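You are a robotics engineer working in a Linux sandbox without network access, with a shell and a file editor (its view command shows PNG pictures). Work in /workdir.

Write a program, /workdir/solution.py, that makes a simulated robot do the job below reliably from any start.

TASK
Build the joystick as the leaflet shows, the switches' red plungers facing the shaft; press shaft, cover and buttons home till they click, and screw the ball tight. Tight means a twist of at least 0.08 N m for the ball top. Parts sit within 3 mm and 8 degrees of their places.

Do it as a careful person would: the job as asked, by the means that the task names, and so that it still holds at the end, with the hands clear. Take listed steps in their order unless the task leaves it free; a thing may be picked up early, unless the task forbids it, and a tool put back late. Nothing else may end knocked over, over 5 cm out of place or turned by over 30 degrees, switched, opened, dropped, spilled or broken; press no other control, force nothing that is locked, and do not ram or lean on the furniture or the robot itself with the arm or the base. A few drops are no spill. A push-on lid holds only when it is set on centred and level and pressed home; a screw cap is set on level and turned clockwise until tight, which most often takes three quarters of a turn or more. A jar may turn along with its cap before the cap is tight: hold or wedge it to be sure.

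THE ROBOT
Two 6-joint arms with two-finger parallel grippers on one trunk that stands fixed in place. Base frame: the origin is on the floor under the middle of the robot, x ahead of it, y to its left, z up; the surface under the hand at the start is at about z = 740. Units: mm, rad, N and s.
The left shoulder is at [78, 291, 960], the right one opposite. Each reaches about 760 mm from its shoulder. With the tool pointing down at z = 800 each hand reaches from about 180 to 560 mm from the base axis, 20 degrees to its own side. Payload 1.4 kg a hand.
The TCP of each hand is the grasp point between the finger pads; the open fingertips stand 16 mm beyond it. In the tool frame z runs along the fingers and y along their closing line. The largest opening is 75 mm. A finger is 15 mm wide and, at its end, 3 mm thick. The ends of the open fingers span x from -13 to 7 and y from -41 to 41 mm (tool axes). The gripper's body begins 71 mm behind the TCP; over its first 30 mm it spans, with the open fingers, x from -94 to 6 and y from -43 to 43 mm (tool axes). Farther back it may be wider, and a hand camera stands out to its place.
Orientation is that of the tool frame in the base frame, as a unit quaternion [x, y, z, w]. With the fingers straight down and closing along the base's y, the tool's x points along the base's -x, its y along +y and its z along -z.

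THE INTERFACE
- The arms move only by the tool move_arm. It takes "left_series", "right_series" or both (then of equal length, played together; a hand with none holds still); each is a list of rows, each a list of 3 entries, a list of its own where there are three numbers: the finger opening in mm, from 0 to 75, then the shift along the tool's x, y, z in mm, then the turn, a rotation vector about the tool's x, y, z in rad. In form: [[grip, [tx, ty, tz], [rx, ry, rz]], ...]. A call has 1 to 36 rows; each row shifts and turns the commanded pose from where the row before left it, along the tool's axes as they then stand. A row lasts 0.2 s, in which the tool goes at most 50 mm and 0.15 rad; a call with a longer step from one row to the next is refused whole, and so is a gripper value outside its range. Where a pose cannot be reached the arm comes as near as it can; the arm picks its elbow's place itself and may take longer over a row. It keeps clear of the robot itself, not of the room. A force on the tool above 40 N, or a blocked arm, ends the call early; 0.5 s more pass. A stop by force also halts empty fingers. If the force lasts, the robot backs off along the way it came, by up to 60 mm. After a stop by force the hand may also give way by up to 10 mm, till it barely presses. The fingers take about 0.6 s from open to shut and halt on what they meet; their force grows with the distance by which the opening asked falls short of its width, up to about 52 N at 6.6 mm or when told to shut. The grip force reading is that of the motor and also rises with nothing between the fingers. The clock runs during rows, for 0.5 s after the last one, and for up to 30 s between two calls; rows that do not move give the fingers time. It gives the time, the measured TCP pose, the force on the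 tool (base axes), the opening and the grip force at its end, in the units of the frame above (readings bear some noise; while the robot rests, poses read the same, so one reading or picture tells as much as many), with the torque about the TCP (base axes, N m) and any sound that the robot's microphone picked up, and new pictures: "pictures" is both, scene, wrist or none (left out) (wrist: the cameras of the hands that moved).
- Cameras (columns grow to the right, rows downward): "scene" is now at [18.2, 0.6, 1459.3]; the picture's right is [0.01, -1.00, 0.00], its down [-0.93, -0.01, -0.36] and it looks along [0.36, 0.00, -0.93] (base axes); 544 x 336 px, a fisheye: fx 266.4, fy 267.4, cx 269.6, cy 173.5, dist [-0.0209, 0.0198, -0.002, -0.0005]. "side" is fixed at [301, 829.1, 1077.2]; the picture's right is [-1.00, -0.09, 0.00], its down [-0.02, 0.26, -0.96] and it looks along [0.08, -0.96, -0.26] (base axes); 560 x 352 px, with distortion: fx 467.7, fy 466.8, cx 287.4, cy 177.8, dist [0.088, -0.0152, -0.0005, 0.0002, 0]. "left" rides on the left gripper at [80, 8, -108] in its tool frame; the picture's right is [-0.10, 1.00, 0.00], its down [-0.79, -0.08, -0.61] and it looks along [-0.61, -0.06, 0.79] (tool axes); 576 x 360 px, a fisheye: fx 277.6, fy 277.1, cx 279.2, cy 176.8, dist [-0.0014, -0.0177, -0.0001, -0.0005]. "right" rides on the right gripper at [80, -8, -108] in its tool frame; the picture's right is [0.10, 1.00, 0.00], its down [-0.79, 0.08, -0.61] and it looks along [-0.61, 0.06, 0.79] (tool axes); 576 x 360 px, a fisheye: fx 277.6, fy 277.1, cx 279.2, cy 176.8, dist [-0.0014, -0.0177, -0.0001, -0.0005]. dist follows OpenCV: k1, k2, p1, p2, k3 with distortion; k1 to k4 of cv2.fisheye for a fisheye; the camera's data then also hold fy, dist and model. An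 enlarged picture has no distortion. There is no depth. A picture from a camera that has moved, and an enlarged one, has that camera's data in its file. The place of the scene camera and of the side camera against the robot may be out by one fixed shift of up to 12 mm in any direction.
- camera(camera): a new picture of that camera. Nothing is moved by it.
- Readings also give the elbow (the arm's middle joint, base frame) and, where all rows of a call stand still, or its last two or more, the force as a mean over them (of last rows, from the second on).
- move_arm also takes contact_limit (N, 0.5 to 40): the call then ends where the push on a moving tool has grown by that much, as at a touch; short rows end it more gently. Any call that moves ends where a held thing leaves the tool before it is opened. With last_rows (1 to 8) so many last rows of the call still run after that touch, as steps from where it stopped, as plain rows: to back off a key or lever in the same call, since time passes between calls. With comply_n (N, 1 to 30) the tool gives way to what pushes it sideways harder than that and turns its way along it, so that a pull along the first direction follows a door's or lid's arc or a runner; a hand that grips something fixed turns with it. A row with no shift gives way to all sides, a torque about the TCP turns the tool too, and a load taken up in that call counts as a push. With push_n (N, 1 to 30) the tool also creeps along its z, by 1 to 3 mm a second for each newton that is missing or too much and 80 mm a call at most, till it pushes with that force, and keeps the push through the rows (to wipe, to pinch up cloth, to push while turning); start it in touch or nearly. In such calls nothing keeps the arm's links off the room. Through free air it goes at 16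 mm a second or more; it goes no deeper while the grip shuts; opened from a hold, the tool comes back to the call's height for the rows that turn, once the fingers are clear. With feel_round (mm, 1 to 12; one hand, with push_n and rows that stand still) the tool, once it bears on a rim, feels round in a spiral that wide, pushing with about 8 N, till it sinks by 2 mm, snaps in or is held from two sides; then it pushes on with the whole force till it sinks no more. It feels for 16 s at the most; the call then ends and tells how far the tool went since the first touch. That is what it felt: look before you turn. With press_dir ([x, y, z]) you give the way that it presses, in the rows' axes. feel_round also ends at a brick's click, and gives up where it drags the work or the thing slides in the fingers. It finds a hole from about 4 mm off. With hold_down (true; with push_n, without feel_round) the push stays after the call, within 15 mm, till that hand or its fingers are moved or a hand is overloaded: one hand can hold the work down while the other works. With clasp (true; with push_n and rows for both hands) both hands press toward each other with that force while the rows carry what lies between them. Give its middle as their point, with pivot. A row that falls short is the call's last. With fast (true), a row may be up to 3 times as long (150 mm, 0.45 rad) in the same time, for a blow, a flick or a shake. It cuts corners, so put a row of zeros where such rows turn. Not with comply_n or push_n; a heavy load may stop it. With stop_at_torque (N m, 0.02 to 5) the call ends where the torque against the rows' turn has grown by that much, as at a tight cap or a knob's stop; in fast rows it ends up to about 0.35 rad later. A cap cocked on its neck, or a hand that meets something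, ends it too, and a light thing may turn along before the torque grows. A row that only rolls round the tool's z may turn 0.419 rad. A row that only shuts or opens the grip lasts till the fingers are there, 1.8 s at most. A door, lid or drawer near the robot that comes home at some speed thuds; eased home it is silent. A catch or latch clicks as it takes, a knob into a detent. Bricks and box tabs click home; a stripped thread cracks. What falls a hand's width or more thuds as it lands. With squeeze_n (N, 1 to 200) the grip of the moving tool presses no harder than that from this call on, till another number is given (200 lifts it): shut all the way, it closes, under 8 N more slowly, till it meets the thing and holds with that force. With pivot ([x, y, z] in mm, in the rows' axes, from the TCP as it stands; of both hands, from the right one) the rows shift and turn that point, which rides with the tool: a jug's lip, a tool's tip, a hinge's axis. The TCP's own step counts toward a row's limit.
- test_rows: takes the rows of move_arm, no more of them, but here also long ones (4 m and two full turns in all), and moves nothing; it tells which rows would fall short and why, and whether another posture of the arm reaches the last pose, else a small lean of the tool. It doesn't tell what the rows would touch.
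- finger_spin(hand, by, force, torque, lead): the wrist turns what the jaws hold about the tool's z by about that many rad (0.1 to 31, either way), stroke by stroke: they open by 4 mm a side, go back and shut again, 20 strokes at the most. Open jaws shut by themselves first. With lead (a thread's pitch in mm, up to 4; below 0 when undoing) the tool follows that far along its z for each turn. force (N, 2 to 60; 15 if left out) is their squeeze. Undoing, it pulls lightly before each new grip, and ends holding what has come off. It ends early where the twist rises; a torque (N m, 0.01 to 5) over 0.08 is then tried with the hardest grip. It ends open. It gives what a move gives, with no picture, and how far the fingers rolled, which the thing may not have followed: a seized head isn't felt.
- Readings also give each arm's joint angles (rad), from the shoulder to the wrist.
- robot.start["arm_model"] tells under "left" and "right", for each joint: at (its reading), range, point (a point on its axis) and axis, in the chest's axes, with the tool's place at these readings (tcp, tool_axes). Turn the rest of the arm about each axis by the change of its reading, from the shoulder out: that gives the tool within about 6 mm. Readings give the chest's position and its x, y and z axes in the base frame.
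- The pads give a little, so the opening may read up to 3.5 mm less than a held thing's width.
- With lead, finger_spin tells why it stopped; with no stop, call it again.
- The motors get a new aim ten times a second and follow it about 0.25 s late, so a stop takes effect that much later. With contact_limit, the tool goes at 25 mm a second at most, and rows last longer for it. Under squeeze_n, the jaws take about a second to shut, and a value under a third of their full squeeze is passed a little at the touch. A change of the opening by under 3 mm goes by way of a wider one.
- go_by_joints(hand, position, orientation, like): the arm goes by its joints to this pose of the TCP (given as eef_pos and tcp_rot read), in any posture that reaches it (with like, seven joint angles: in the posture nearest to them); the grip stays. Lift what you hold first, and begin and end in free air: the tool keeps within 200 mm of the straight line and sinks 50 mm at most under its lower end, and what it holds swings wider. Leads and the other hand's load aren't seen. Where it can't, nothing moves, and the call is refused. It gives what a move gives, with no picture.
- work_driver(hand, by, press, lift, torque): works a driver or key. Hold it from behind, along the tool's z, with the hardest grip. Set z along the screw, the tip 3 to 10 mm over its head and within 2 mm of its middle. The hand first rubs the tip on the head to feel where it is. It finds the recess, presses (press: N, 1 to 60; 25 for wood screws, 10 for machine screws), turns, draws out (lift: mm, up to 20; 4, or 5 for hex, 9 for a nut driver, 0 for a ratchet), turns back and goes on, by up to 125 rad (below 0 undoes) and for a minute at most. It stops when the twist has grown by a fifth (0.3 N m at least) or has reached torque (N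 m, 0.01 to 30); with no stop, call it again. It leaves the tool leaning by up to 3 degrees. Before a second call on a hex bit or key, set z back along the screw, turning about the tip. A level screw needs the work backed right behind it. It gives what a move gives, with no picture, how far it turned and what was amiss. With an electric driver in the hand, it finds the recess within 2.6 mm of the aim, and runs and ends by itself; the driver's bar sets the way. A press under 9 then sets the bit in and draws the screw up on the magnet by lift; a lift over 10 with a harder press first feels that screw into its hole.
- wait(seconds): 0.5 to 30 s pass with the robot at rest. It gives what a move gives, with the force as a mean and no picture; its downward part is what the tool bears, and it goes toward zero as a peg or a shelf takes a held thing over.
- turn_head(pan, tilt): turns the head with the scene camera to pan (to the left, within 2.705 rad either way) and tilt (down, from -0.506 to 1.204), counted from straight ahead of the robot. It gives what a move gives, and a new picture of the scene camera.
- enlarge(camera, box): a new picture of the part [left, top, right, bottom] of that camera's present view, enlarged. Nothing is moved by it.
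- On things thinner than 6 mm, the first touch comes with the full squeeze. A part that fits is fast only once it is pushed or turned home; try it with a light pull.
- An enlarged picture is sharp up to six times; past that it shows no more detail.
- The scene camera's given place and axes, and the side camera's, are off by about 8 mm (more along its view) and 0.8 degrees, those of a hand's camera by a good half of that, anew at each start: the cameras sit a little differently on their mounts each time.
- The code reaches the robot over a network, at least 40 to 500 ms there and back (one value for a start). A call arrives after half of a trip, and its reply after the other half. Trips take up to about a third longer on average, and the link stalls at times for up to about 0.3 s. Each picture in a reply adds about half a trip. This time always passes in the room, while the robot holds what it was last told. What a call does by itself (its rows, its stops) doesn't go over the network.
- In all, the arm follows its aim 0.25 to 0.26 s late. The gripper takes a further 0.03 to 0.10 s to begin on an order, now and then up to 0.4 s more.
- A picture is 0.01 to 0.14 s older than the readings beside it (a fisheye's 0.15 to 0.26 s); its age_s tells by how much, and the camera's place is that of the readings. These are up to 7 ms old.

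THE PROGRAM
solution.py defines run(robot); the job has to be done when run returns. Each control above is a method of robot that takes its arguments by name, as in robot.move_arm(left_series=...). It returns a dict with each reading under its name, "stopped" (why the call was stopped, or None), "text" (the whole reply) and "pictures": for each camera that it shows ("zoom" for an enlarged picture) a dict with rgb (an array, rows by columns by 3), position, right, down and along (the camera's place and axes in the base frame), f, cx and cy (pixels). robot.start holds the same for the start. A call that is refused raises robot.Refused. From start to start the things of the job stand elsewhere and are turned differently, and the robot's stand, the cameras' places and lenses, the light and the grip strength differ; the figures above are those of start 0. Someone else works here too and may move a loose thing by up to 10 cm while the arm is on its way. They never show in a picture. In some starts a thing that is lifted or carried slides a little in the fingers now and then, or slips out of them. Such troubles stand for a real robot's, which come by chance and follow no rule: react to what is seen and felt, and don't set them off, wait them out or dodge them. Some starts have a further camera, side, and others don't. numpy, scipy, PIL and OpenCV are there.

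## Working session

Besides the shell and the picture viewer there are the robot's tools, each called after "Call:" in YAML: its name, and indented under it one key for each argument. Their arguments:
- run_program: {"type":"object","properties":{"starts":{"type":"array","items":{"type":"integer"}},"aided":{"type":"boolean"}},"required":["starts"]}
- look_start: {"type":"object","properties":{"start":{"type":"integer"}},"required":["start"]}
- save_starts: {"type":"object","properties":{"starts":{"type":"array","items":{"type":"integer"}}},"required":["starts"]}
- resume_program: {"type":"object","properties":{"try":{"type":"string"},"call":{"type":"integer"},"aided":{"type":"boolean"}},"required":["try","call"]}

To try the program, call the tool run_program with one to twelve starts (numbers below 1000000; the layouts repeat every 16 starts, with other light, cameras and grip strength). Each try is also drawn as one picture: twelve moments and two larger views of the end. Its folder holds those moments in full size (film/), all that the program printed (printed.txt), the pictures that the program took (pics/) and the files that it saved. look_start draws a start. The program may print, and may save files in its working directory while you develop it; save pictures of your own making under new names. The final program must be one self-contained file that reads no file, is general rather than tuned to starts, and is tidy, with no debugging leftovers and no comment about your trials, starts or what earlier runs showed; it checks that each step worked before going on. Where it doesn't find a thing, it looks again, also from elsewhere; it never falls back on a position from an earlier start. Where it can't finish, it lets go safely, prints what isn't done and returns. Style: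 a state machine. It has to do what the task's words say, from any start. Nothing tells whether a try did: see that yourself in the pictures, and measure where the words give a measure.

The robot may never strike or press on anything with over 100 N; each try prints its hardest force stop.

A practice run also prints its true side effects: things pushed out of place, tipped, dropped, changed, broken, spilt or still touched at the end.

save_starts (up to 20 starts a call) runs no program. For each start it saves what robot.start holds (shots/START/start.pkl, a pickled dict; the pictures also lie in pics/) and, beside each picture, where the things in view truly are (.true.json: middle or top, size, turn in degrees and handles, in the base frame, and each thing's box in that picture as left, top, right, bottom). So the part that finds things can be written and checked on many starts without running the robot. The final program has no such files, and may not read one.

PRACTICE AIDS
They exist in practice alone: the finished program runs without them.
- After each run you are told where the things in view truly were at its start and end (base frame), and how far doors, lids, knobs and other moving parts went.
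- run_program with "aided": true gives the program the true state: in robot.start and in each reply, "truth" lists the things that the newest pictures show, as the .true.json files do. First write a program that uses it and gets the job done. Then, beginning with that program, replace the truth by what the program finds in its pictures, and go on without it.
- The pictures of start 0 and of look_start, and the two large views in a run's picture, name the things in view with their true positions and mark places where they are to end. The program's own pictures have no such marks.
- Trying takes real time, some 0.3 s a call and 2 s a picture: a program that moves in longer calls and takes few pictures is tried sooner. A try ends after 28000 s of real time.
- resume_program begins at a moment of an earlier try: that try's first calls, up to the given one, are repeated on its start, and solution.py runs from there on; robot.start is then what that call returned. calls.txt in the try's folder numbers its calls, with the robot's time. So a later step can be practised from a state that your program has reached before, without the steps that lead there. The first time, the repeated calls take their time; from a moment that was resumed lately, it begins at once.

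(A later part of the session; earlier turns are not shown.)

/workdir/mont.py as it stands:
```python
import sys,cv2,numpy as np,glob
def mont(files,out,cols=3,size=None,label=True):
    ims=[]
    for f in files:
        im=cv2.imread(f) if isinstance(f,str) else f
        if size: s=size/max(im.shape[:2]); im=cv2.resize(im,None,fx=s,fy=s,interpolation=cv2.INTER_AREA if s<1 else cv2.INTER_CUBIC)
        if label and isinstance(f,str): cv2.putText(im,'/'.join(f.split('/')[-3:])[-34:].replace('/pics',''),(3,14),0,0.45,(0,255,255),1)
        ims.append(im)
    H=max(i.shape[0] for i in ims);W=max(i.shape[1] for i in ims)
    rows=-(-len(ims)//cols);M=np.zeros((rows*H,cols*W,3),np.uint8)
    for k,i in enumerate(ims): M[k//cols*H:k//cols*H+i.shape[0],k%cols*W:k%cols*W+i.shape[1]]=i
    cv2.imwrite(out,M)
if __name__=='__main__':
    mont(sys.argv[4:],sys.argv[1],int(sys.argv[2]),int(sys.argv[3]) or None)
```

```bash
cd /workdir; sed -n 478,526p runs/057_start300/calls.txt | tr '\n' ';'; echo; F=$(ls runs/057_start300/pics/*.png | awk -F/ '{n=$NF+0; if(n>=484 && n<=524) print}'); echo $F; python3 mont.py /tmp/m.png 4 330 $F
```

```text
478 870.0 s move_arm;479 872.6 s move_arm;480 875.6 s move_arm;481 875.8 s enlarge;482 880.8 s move_arm;483 883.4 s move_arm;484 887.5 s move_arm;485 890.1 s move_arm;486 890.4 s enlarge;487 893.2 s move_arm;488 894.7 s move_arm;489 898.1 s move_arm;490 898.3 s enlarge;491 903.3 s move_arm;492 904.2 s go_by_joints;493 905.2 s move_arm;494 905.4 s enlarge;495 909.2 s move_arm;496 909.5 s enlarge;497 914.8 s move_arm;498 917.7 s move_arm;499 920.7 s move_arm;500 922.2 s move_arm;501 923.8 s move_arm;502 926.9 s move_arm;503 927.9 s go_by_joints;504 928.8 s move_arm;505 929.0 s enlarge;506 933.5 s move_arm;507 933.8 s enlarge;508 938.5 s move_arm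;509 938.7 s enlarge;510 943.3 s move_arm;511 945.9 s move_arm;512 947.3 s move_arm;513 948.6 s move_arm;514 950.0 s move_arm;515 951.4 s move_arm;516 954.4 s move_arm;517 957.5 s move_arm;518 960.5 s move_arm;519 963.5 s move_arm;520 963.7 s enlarge;521 971.6 s move_arm;522 975.4 s move_arm;523 976.3 s go_by_joints;524 977.3 s move_arm;525 978.5 s turn_head;526 978.9 s enlarge;
runs/057_start300/pics/485_zoom.png runs/057_start300/pics/488_zoom.png runs/057_start300/pics/497_zoom.png runs/057_start300/pics/499_zoom.png runs/057_start300/pics/515_zoom.png runs/057_start300/pics/517_zoom.png
```

View /tmp/m.png

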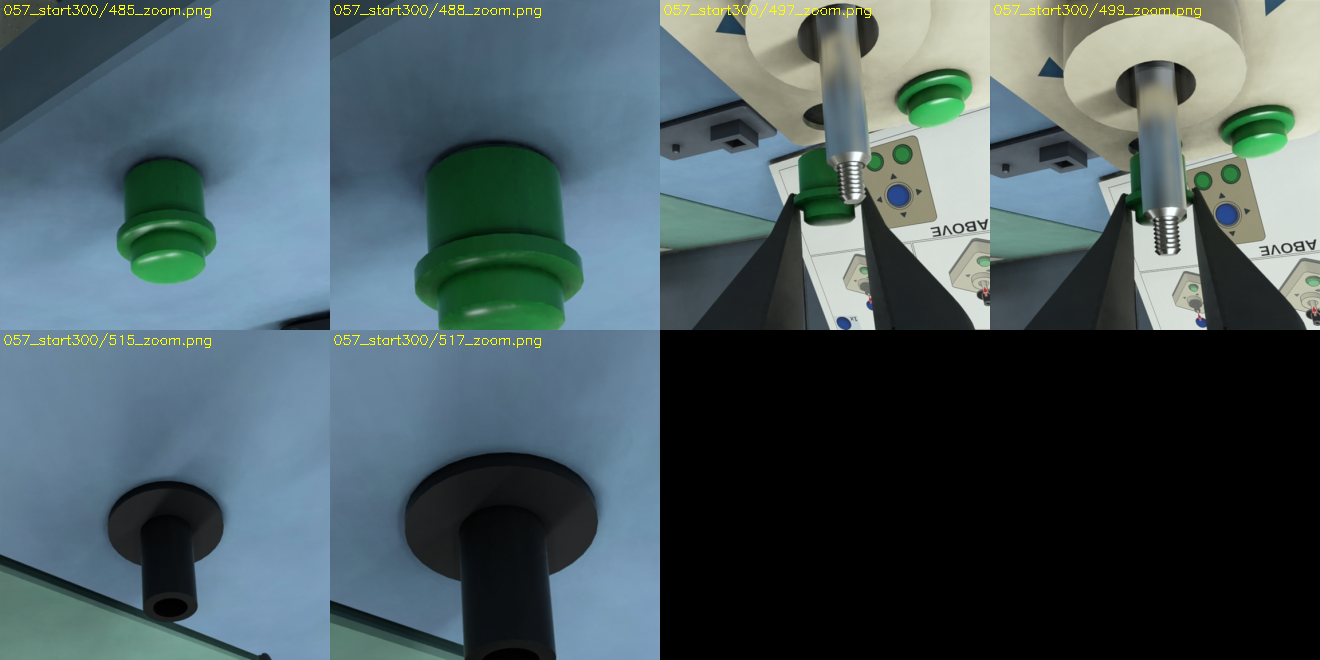

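```bash
cd /workdir; ls runs/057_start300/pics/*scene*.png; S=$(ls runs/057_start300/pics/*scene*.png | tail -1 | awk -F/ '{print $NF+0}'); F=$(ls runs/057_start300/pics/*.png | awk -F/ -v s=$S '{n=$NF+0; if(n>=s-24 && n<=s) print}'); python3 mont.py /tmp/m.png 3 420 $F; sed -n '/^def turning_room/,/^def best_stroke/p' src/f_plan.py
```

```text
runs/057_start300/pics/000_scene.png
runs/057_start300/pics/013_scene.png
runs/057_start300/pics/071_scene.png
runs/057_start300/pics/579_scene.png
def turning_room(world, hand, tool, centre, angles):
    """For each angle, whether the open hand can be swung so far round the ball."""
    tools = np.array([swung(tool, centre, angle) for angle in angles])
    clutter = Clutter(world, world.the(BALL))
    costs = np.max([strain(world, hand, shifted(tools, UP * up)) for up in (-7, 10)], 0)
    return [cost < np.inf and clutter.room(shifted(at, UP * -7), STROKE_GAP) > 4
            for cost, at in zip(costs, tools)]


def best_stroke(world, centre):
```

View /tmp/m.png

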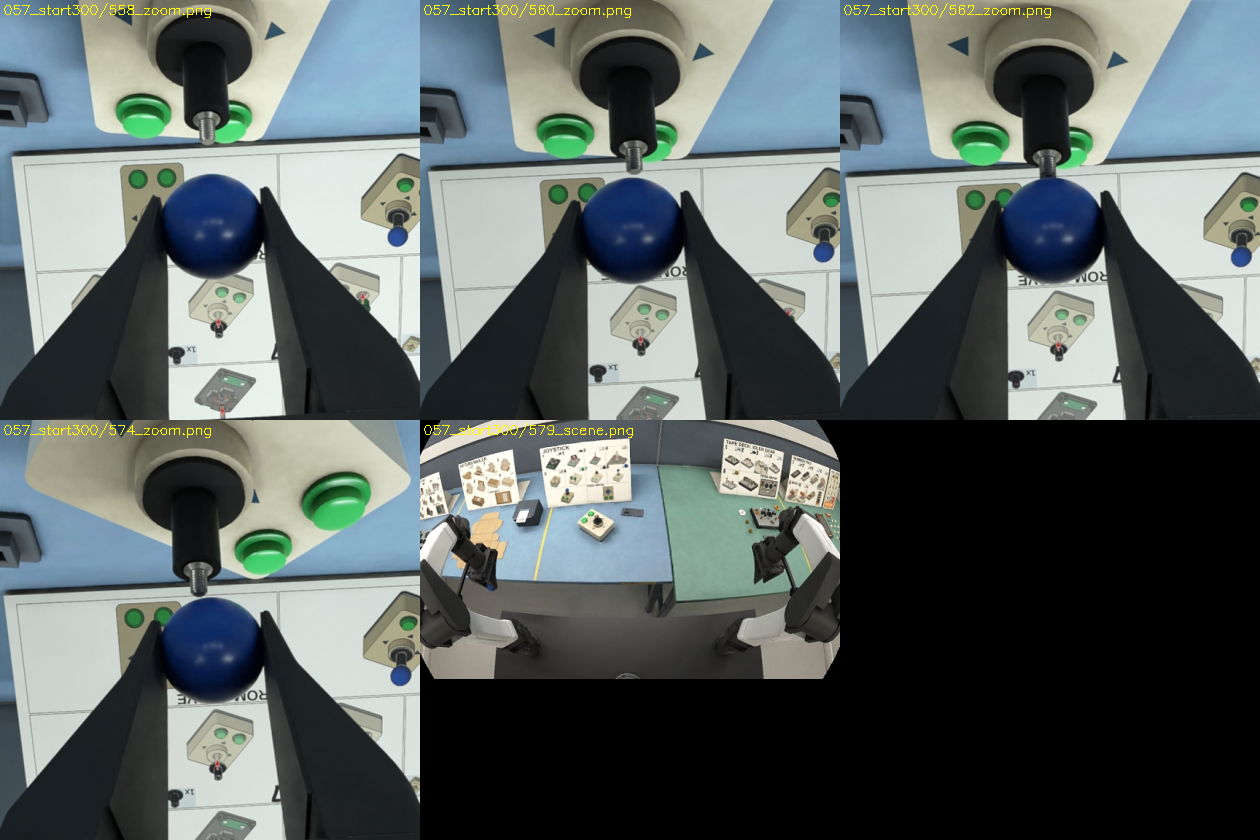

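Call:
run_program:
  starts: [290,296,297,298]

```text
start 290: the program ran to its end; ended at 1295 s after 655 calls; force stops 0; side effects: none; picture: runs/058_start290/film.png
truly, at the start (base frame, mm): joystick base middle [479.0, -220.0, 756.0], turned 90.0 degrees; micro switch middle [362.0, -40.0, 745.0], turned -104.0 degrees; micro switch middle [223.0, -58.0, 745.0], turned -155.0 degrees; micro switch middle [351.0, 86.0, 745.0], turned 84.0 degrees; micro switch middle [330.0, 202.0, 745.0], turned 92.0 degrees; actuator ring middle [310.0, -114.0, 746.0], turned 132.0 degrees; dust sleeve middle [290.0, -39.0, 756.0], turned 152.0 degrees; steel shaft middle [436.0, -68.0, 791.0], turned -104.0 degrees; joystick cover middle [461.0, 220.0, 764.0], turned -107.0 degrees; fire button middle [547.0, 27.0, 754.0], turned 169.0 degrees; fire button middle [397.0, 69.0, 754.0], turned -102.0 degrees; ball top middle [459.0, 95.0, 757.0], turned -162.0 degrees; address label middle [463.0, 435.0, 815.0], turned -90.0 degrees; brown mailer right inner wall middle [324.0, 556.0, 741.0], turned to 0.0 degrees (shut 90.0, open 0.0); brown mailer right wall top middle [324.0, 585.0, 741.0], turned to 0.0 degrees (shut 90.0, open 0.0); label feeder middle [507.0, 435.0, 777.0], turned -90.0 degrees
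truly, at the end (base frame, mm): joystick base middle [474.0, -222.0, 756.0], turned 79.0 degrees; micro switch middle [480.0, -226.0, 769.0], turned -101.0 degrees; micro switch middle [452.0, -241.0, 769.0], turned 169.0 degrees; micro switch middle [466.0, -197.0, 769.0], turned -11.0 degrees; micro switch middle [437.0, -212.0, 769.0], turned 79.0 degrees; actuator ring middle [459.0, -219.0, 770.0], turned 90.0 degrees; dust sleeve middle [458.0, -219.0, 817.0], turned 109.0 degrees; steel shaft middle [459.0, -219.0, 797.0], turned -102.0 degrees; joystick cover middle [474.0, -222.0, 777.0], turned 79.0 degrees; fire button middle [513.0, -252.0, 783.0], turned 143.0 degrees; fire button middle [522.0, -209.0, 783.0], turned -159.0 degrees; ball top middle [459.0, -219.0, 851.0], turned -174.0 degrees; brown mailer right inner wall middle [324.0, 556.0, 741.0], turned to 0.0 degrees (shut 90.0, open 0.0); address label middle [463.0, 435.0, 815.0], turned -90.0 degrees; brown mailer right wall top middle [324.0, 585.0, 741.0], turned to 0.0 degrees (shut 90.0, open 0.0); brown mailer right front ear middle [247.0, 623.0, 741.0], turned to -0.0 degrees (shut 90.0, open 0.0)
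truly, parts that move: brown mailer right inner wall turns from 90 (shut) to 0 (open) degrees: 0 at the start, 0 to 0 on the way, 0 at the end; brown mailer right wall top turns from 90 (shut) to 0 (open) degrees: 0 at the start, 0 to 0 on the way, 0 at the end; brown mailer right front ear turns from 90 (shut) to 0 (open) degrees: -0 at the start, -0 to -0 on the way, -0 at the end
Trouble in fetch: the button stands otherwise than was planned for
The joystick is built.

start 296: the program ran to its end; ended at 1024 s after 632 calls; force stops 0; side effects: none; picture: runs/058_start296/film.png
truly, at the start (base frame, mm): joystick base middle [429.0, 2.0, 756.0], turned -85.0 degrees; micro switch middle [326.0, 1.0, 745.0], turned 117.0 degrees; micro switch middle [291.0, -123.0, 745.0], turned -107.0 degrees; micro switch middle [293.0, -184.0, 745.0], turned -25.0 degrees; micro switch middle [562.0, -68.0, 745.0], turned -127.0 degrees; actuator ring middle [579.0, -238.0, 746.0], turned -102.0 degrees; dust sleeve middle [298.0, 79.0, 756.0], turned -128.0 degrees; steel shaft middle [485.0, -167.0, 791.0], turned -74.0 degrees; joystick cover middle [471.0, 155.0, 764.0], turned 19.0 degrees; fire button middle [361.0, -124.0, 754.0], turned -71.0 degrees; fire button middle [336.0, 186.0, 754.0], turned -76.0 degrees; ball top middle [583.0, 20.0, 757.0], turned 131.0 degrees; address label middle [513.0, 335.0, 815.0], turned -90.0 degrees; parts holder middle [492.0, -193.0, 748.0], turned -74.0 degrees; label feeder middle [557.0, 335.0, 777.0], turned -90.0 degrees; brown mailer right inner wall middle [374.0, 456.0, 741.0], turned to 0.0 degrees (shut 90.0, open 0.0)
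truly, at the end (base frame, mm): joystick base middle [447.0, 23.0, 756.0], turned -111.0 degrees; micro switch middle [482.0, 6.0, 769.0], turned -111.0 degrees; micro switch middle [451.0, -3.0, 769.0], turned 159.0 degrees; micro switch middle [441.0, 28.0, 769.0], turned 69.0 degrees; micro switch middle [473.0, 37.0, 769.0], turned -20.0 degrees; actuator ring middle [462.0, 17.0, 770.0], turned -117.0 degrees; dust sleeve middle [462.0, 17.0, 817.0], turned -39.0 degrees; steel shaft middle [462.0, 17.0, 797.0], turned -110.0 degrees; joystick cover middle [447.0, 23.0, 777.0], turned -111.0 degrees; fire button middle [413.0, 59.0, 783.0], turned -179.0 degrees; fire button middle [398.0, 18.0, 783.0], turned -65.0 degrees; ball top middle [462.0, 17.0, 851.0], turned 127.0 degrees; brown mailer right front ear middle [297.0, 523.0, 741.0], turned to -0.0 degrees (shut 90.0, open 0.0); brown mailer right inner wall middle [374.0, 456.0, 741.0], turned to 0.0 degrees (shut 90.0, open 0.0); brown mailer right wall top middle [374.0, 485.0, 741.0], turned to 0.0 degrees (shut 90.0, open 0.0); brown mailer right outer wall middle [374.0, 515.0, 741.0], turned to -0.0 degrees (shut 90.0, open 0.0)
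truly, parts that move: brown mailer right inner wall turns from 90 (shut) to 0 (open) degrees: 0 at the start, 0 to 0 on the way, 0 at the end; brown mailer right front ear turns from 90 (shut) to 0 (open) degrees: -0 at the start, -0 to -0 on the way, -0 at the end; brown mailer right wall top turns from 90 (shut) to 0 (open) degrees: 0 at the start, 0 to 0 on the way, 0 at the end; brown mailer right outer wall turns from 90 (shut) to 0 (open) degrees: -0 at the start, -0 to -0 on the way, -0 at the end
Trouble in fetch: the ball stands otherwise than was planned for
The joystick is built.

start 297: the program ran to its end; ended at 1211 s after 524 calls; force stops 0; side effects: none; picture: runs/058_start297/film.png
truly, at the start (base frame, mm): joystick base middle [451.0, 96.0, 756.0], turned -90.0 degrees; micro switch middle [307.0, -82.0, 745.0], turned 2.0 degrees; micro switch middle [550.0, 41.0, 745.0], turned -106.0 degrees; micro switch middle [241.0, -130.0, 745.0], turned 62.0 degrees; micro switch middle [272.0, 136.0, 745.0], turned 49.0 degrees; actuator ring middle [503.0, -89.0, 746.0], turned 137.0 degrees; dust sleeve middle [369.0, -13.0, 756.0], turned -8.0 degrees; steel shaft middle [440.0, -10.0, 791.0], turned -89.0 degrees; joystick cover middle [432.0, 249.0, 764.0], turned 117.0 degrees; fire button middle [307.0, 216.0, 754.0], turned -9.0 degrees; fire button middle [344.0, 138.0, 754.0], turned -30.0 degrees; ball top middle [246.0, -31.0, 757.0], turned 107.0 degrees; parts holder middle [441.0, -37.0, 748.0], turned -89.0 degrees; address label middle [463.0, 435.0, 815.0], turned -90.0 degrees; label feeder middle [507.0, 435.0, 777.0], turned -90.0 degrees; leaflet middle [698.0, 71.0, 873.0], turned -85.0 degrees
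truly, at the end (base frame, mm): joystick base middle [452.0, 96.0, 756.0], turned -90.0 degrees; micro switch middle [465.0, 73.0, 769.0], turned -180.0 degrees; micro switch middle [491.0, 93.0, 769.0], turned -90.0 degrees; micro switch middle [471.0, 119.0, 769.0], turned 0.0 degrees; micro switch middle [445.0, 99.0, 769.0], turned 90.0 degrees; actuator ring middle [503.0, -89.0, 746.0], turned 137.0 degrees; dust sleeve middle [369.0, -13.0, 756.0], turned -8.0 degrees; steel shaft middle [473.0, 91.0, 809.0], turned 85.0 degrees; joystick cover middle [432.0, 249.0, 764.0], turned 117.0 degrees; fire button middle [307.0, 216.0, 754.0], turned -9.0 degrees; fire button middle [344.0, 138.0, 754.0], turned -30.0 degrees; ball top middle [246.0, -31.0, 757.0], turned 107.0 degrees; brown mailer right inner wall middle [324.0, 556.0, 741.0], turned to 0.0 degrees (shut 90.0, open 0.0); address label middle [463.0, 435.0, 815.0], turned -90.0 degrees; brown mailer right wall top middle [324.0, 585.0, 741.0], turned to 0.0 degrees (shut 90.0, open 0.0); brown mailer right front ear middle [247.0, 623.0, 741.0], turned to -0.0 degrees (shut 90.0, open 0.0)
truly, parts that move: brown mailer right inner wall turns from 90 (shut) to 0 (open) degrees: 0 at the start, 0 to 0 on the way, 0 at the end; brown mailer right wall top turns from 90 (shut) to 0 (open) degrees: 0 at the start, 0 to 0 on the way, 0 at the end; brown mailer right front ear turns from 90 (shut) to 0 (open) degrees: -0 at the start, -0 to -0 on the way, -0 at the end; brown mailer right outer wall turns from 90 (shut) to 0 (open) degrees: -0 at the start, -0 to -0 on the way, -0 at the end
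Trouble in align: something holds the hand back
Trouble in carry: the shaft is not seen in the fingers
Trouble in carry: the shaft is not seen in the fingers
Trouble in align: something holds the hand back
Trouble in carry: the shaft is not seen in the fingers
Trouble in carry: the shaft is not seen in the fingers
Trouble in align: something holds the hand back
Trouble in choose: no hand can bring the shaft to its place
Trouble in choose: no hand can bring the shaft to its place
Trouble in fetch: the shaft is not where it was
Trouble in seek: the shaft is not found
Trouble in fetch: the shaft is not where it was
Not done: shaft, ring, cover, button 1, button 2, sleeve, ball

start 298: the program ran to its end; ended at 1101 s after 584 calls; force stops 0; side effects: none; picture: runs/058_start298/film.png
truly, at the start (base frame, mm): joystick base middle [481.0, 80.0, 756.0], turned -90.0 degrees; micro switch middle [344.0, -93.0, 745.0], turned 88.0 degrees; micro switch middle [386.0, 43.0, 745.0], turned -81.0 degrees; micro switch middle [378.0, 219.0, 745.0], turned -89.0 degrees; micro switch middle [330.0, 76.0, 745.0], turned 56.0 degrees; actuator ring middle [557.0, -25.0, 746.0], turned 46.0 degrees; dust sleeve middle [307.0, -13.0, 756.0], turned -13.0 degrees; steel shaft middle [490.0, -20.0, 791.0], turned -120.0 degrees; joystick cover middle [597.0, 275.0, 764.0], turned -161.0 degrees; fire button middle [484.0, 271.0, 754.0], turned -141.0 degrees; fire button middle [601.0, 73.0, 754.0], turned -130.0 degrees; ball top middle [387.0, -14.0, 757.0], turned 5.0 degrees; address label middle [563.0, 435.0, 815.0], turned -90.0 degrees; brown mailer right inner wall middle [424.0, 556.0, 741.0], turned to 0.0 degrees (shut 90.0, open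 0.0); label feeder middle [607.0, 435.0, 777.0], turned -90.0 degrees; parts holder middle [477.0, -44.0, 748.0], turned -120.0 degrees
truly, at the end (base frame, mm): joystick base middle [482.0, 89.0, 756.0], turned -92.0 degrees; micro switch middle [501.0, 111.0, 769.0], turned -2.0 degrees; micro switch middle [520.0, 85.0, 769.0], turned -92.0 degrees; micro switch middle [494.0, 66.0, 769.0], turned 178.0 degrees; micro switch middle [475.0, 92.0, 769.0], turned 89.0 degrees; actuator ring middle [497.0, 89.0, 770.0], turned 57.0 degrees; dust sleeve middle [498.0, 88.0, 817.0], turned -92.0 degrees; steel shaft middle [498.0, 88.0, 797.0], turned -93.0 degrees; joystick cover middle [482.0, 89.0, 777.0], turned -92.0 degrees; fire button middle [437.0, 68.0, 783.0], turned 111.0 degrees; fire button middle [438.0, 112.0, 783.0], turned -118.0 degrees; ball top middle [498.0, 88.0, 851.0], turned 48.0 degrees; brown mailer right front ear middle [347.0, 623.0, 741.0], turned to -0.0 degrees (shut 90.0, open 0.0); brown mailer right inner wall middle [424.0, 556.0, 741.0], turned to 0.0 degrees (shut 90.0, open 0.0); brown mailer right wall top middle [424.0, 585.0, 741.0], turned to 0.0 degrees (shut 90.0, open 0.0); brown mailer right outer wall middle [424.0, 615.0, 741.0], turned to -0.0 degrees (shut 90.0, open 0.0)
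truly, parts that move: brown mailer right inner wall turns from 90 (shut) to 0 (open) degrees: 0 at the start, 0 to 0 on the way, 0 at the end; brown mailer right front ear turns from 90 (shut) to 0 (open) degrees: -0 at the start, -0 to -0 on the way, -0 at the end; brown mailer right wall top turns from 90 (shut) to 0 (open) degrees: 0 at the start, 0 to 0 on the way, 0 at the end; brown mailer right outer wall turns from 90 (shut) to 0 (open) degrees: -0 at the start, -0 to -0 on the way, -0 at the end
The joystick is built.
```

```bash
cd /workdir; cmp solution.py final_v4.py && cmp solution.py runs/058_start297/solution.py && echo same; S=$(ls runs/058_start297/pics/*scene*.png | sed -n 3p | awk -F/ '{print $NF+0}'); F=$(ls runs/058_start297/pics/*zoom.png | awk -F/ -v s=$S '{n=$NF+0; if(n<s) print}' | tail -7); python3 mont.py /tmp/m.png 4 330 $F $(ls runs/058_start297/pics/*zoom.png | tail -1)
```

```text
same
```

View /tmp/m.png

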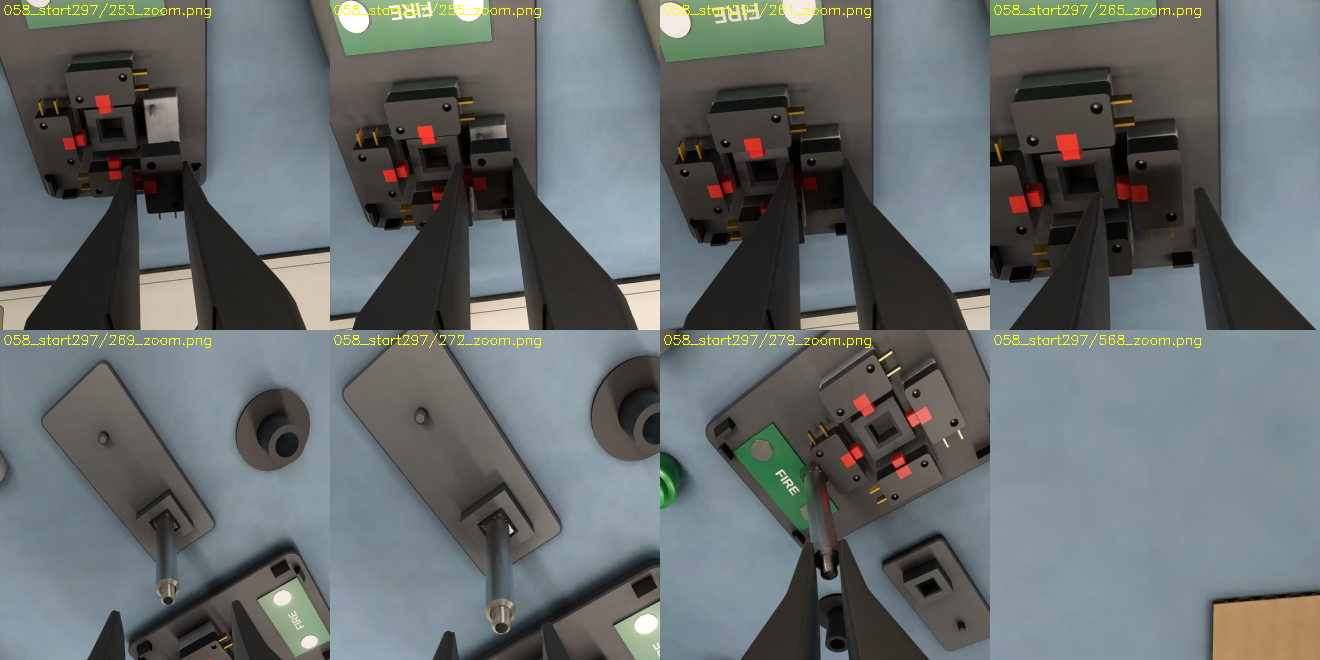

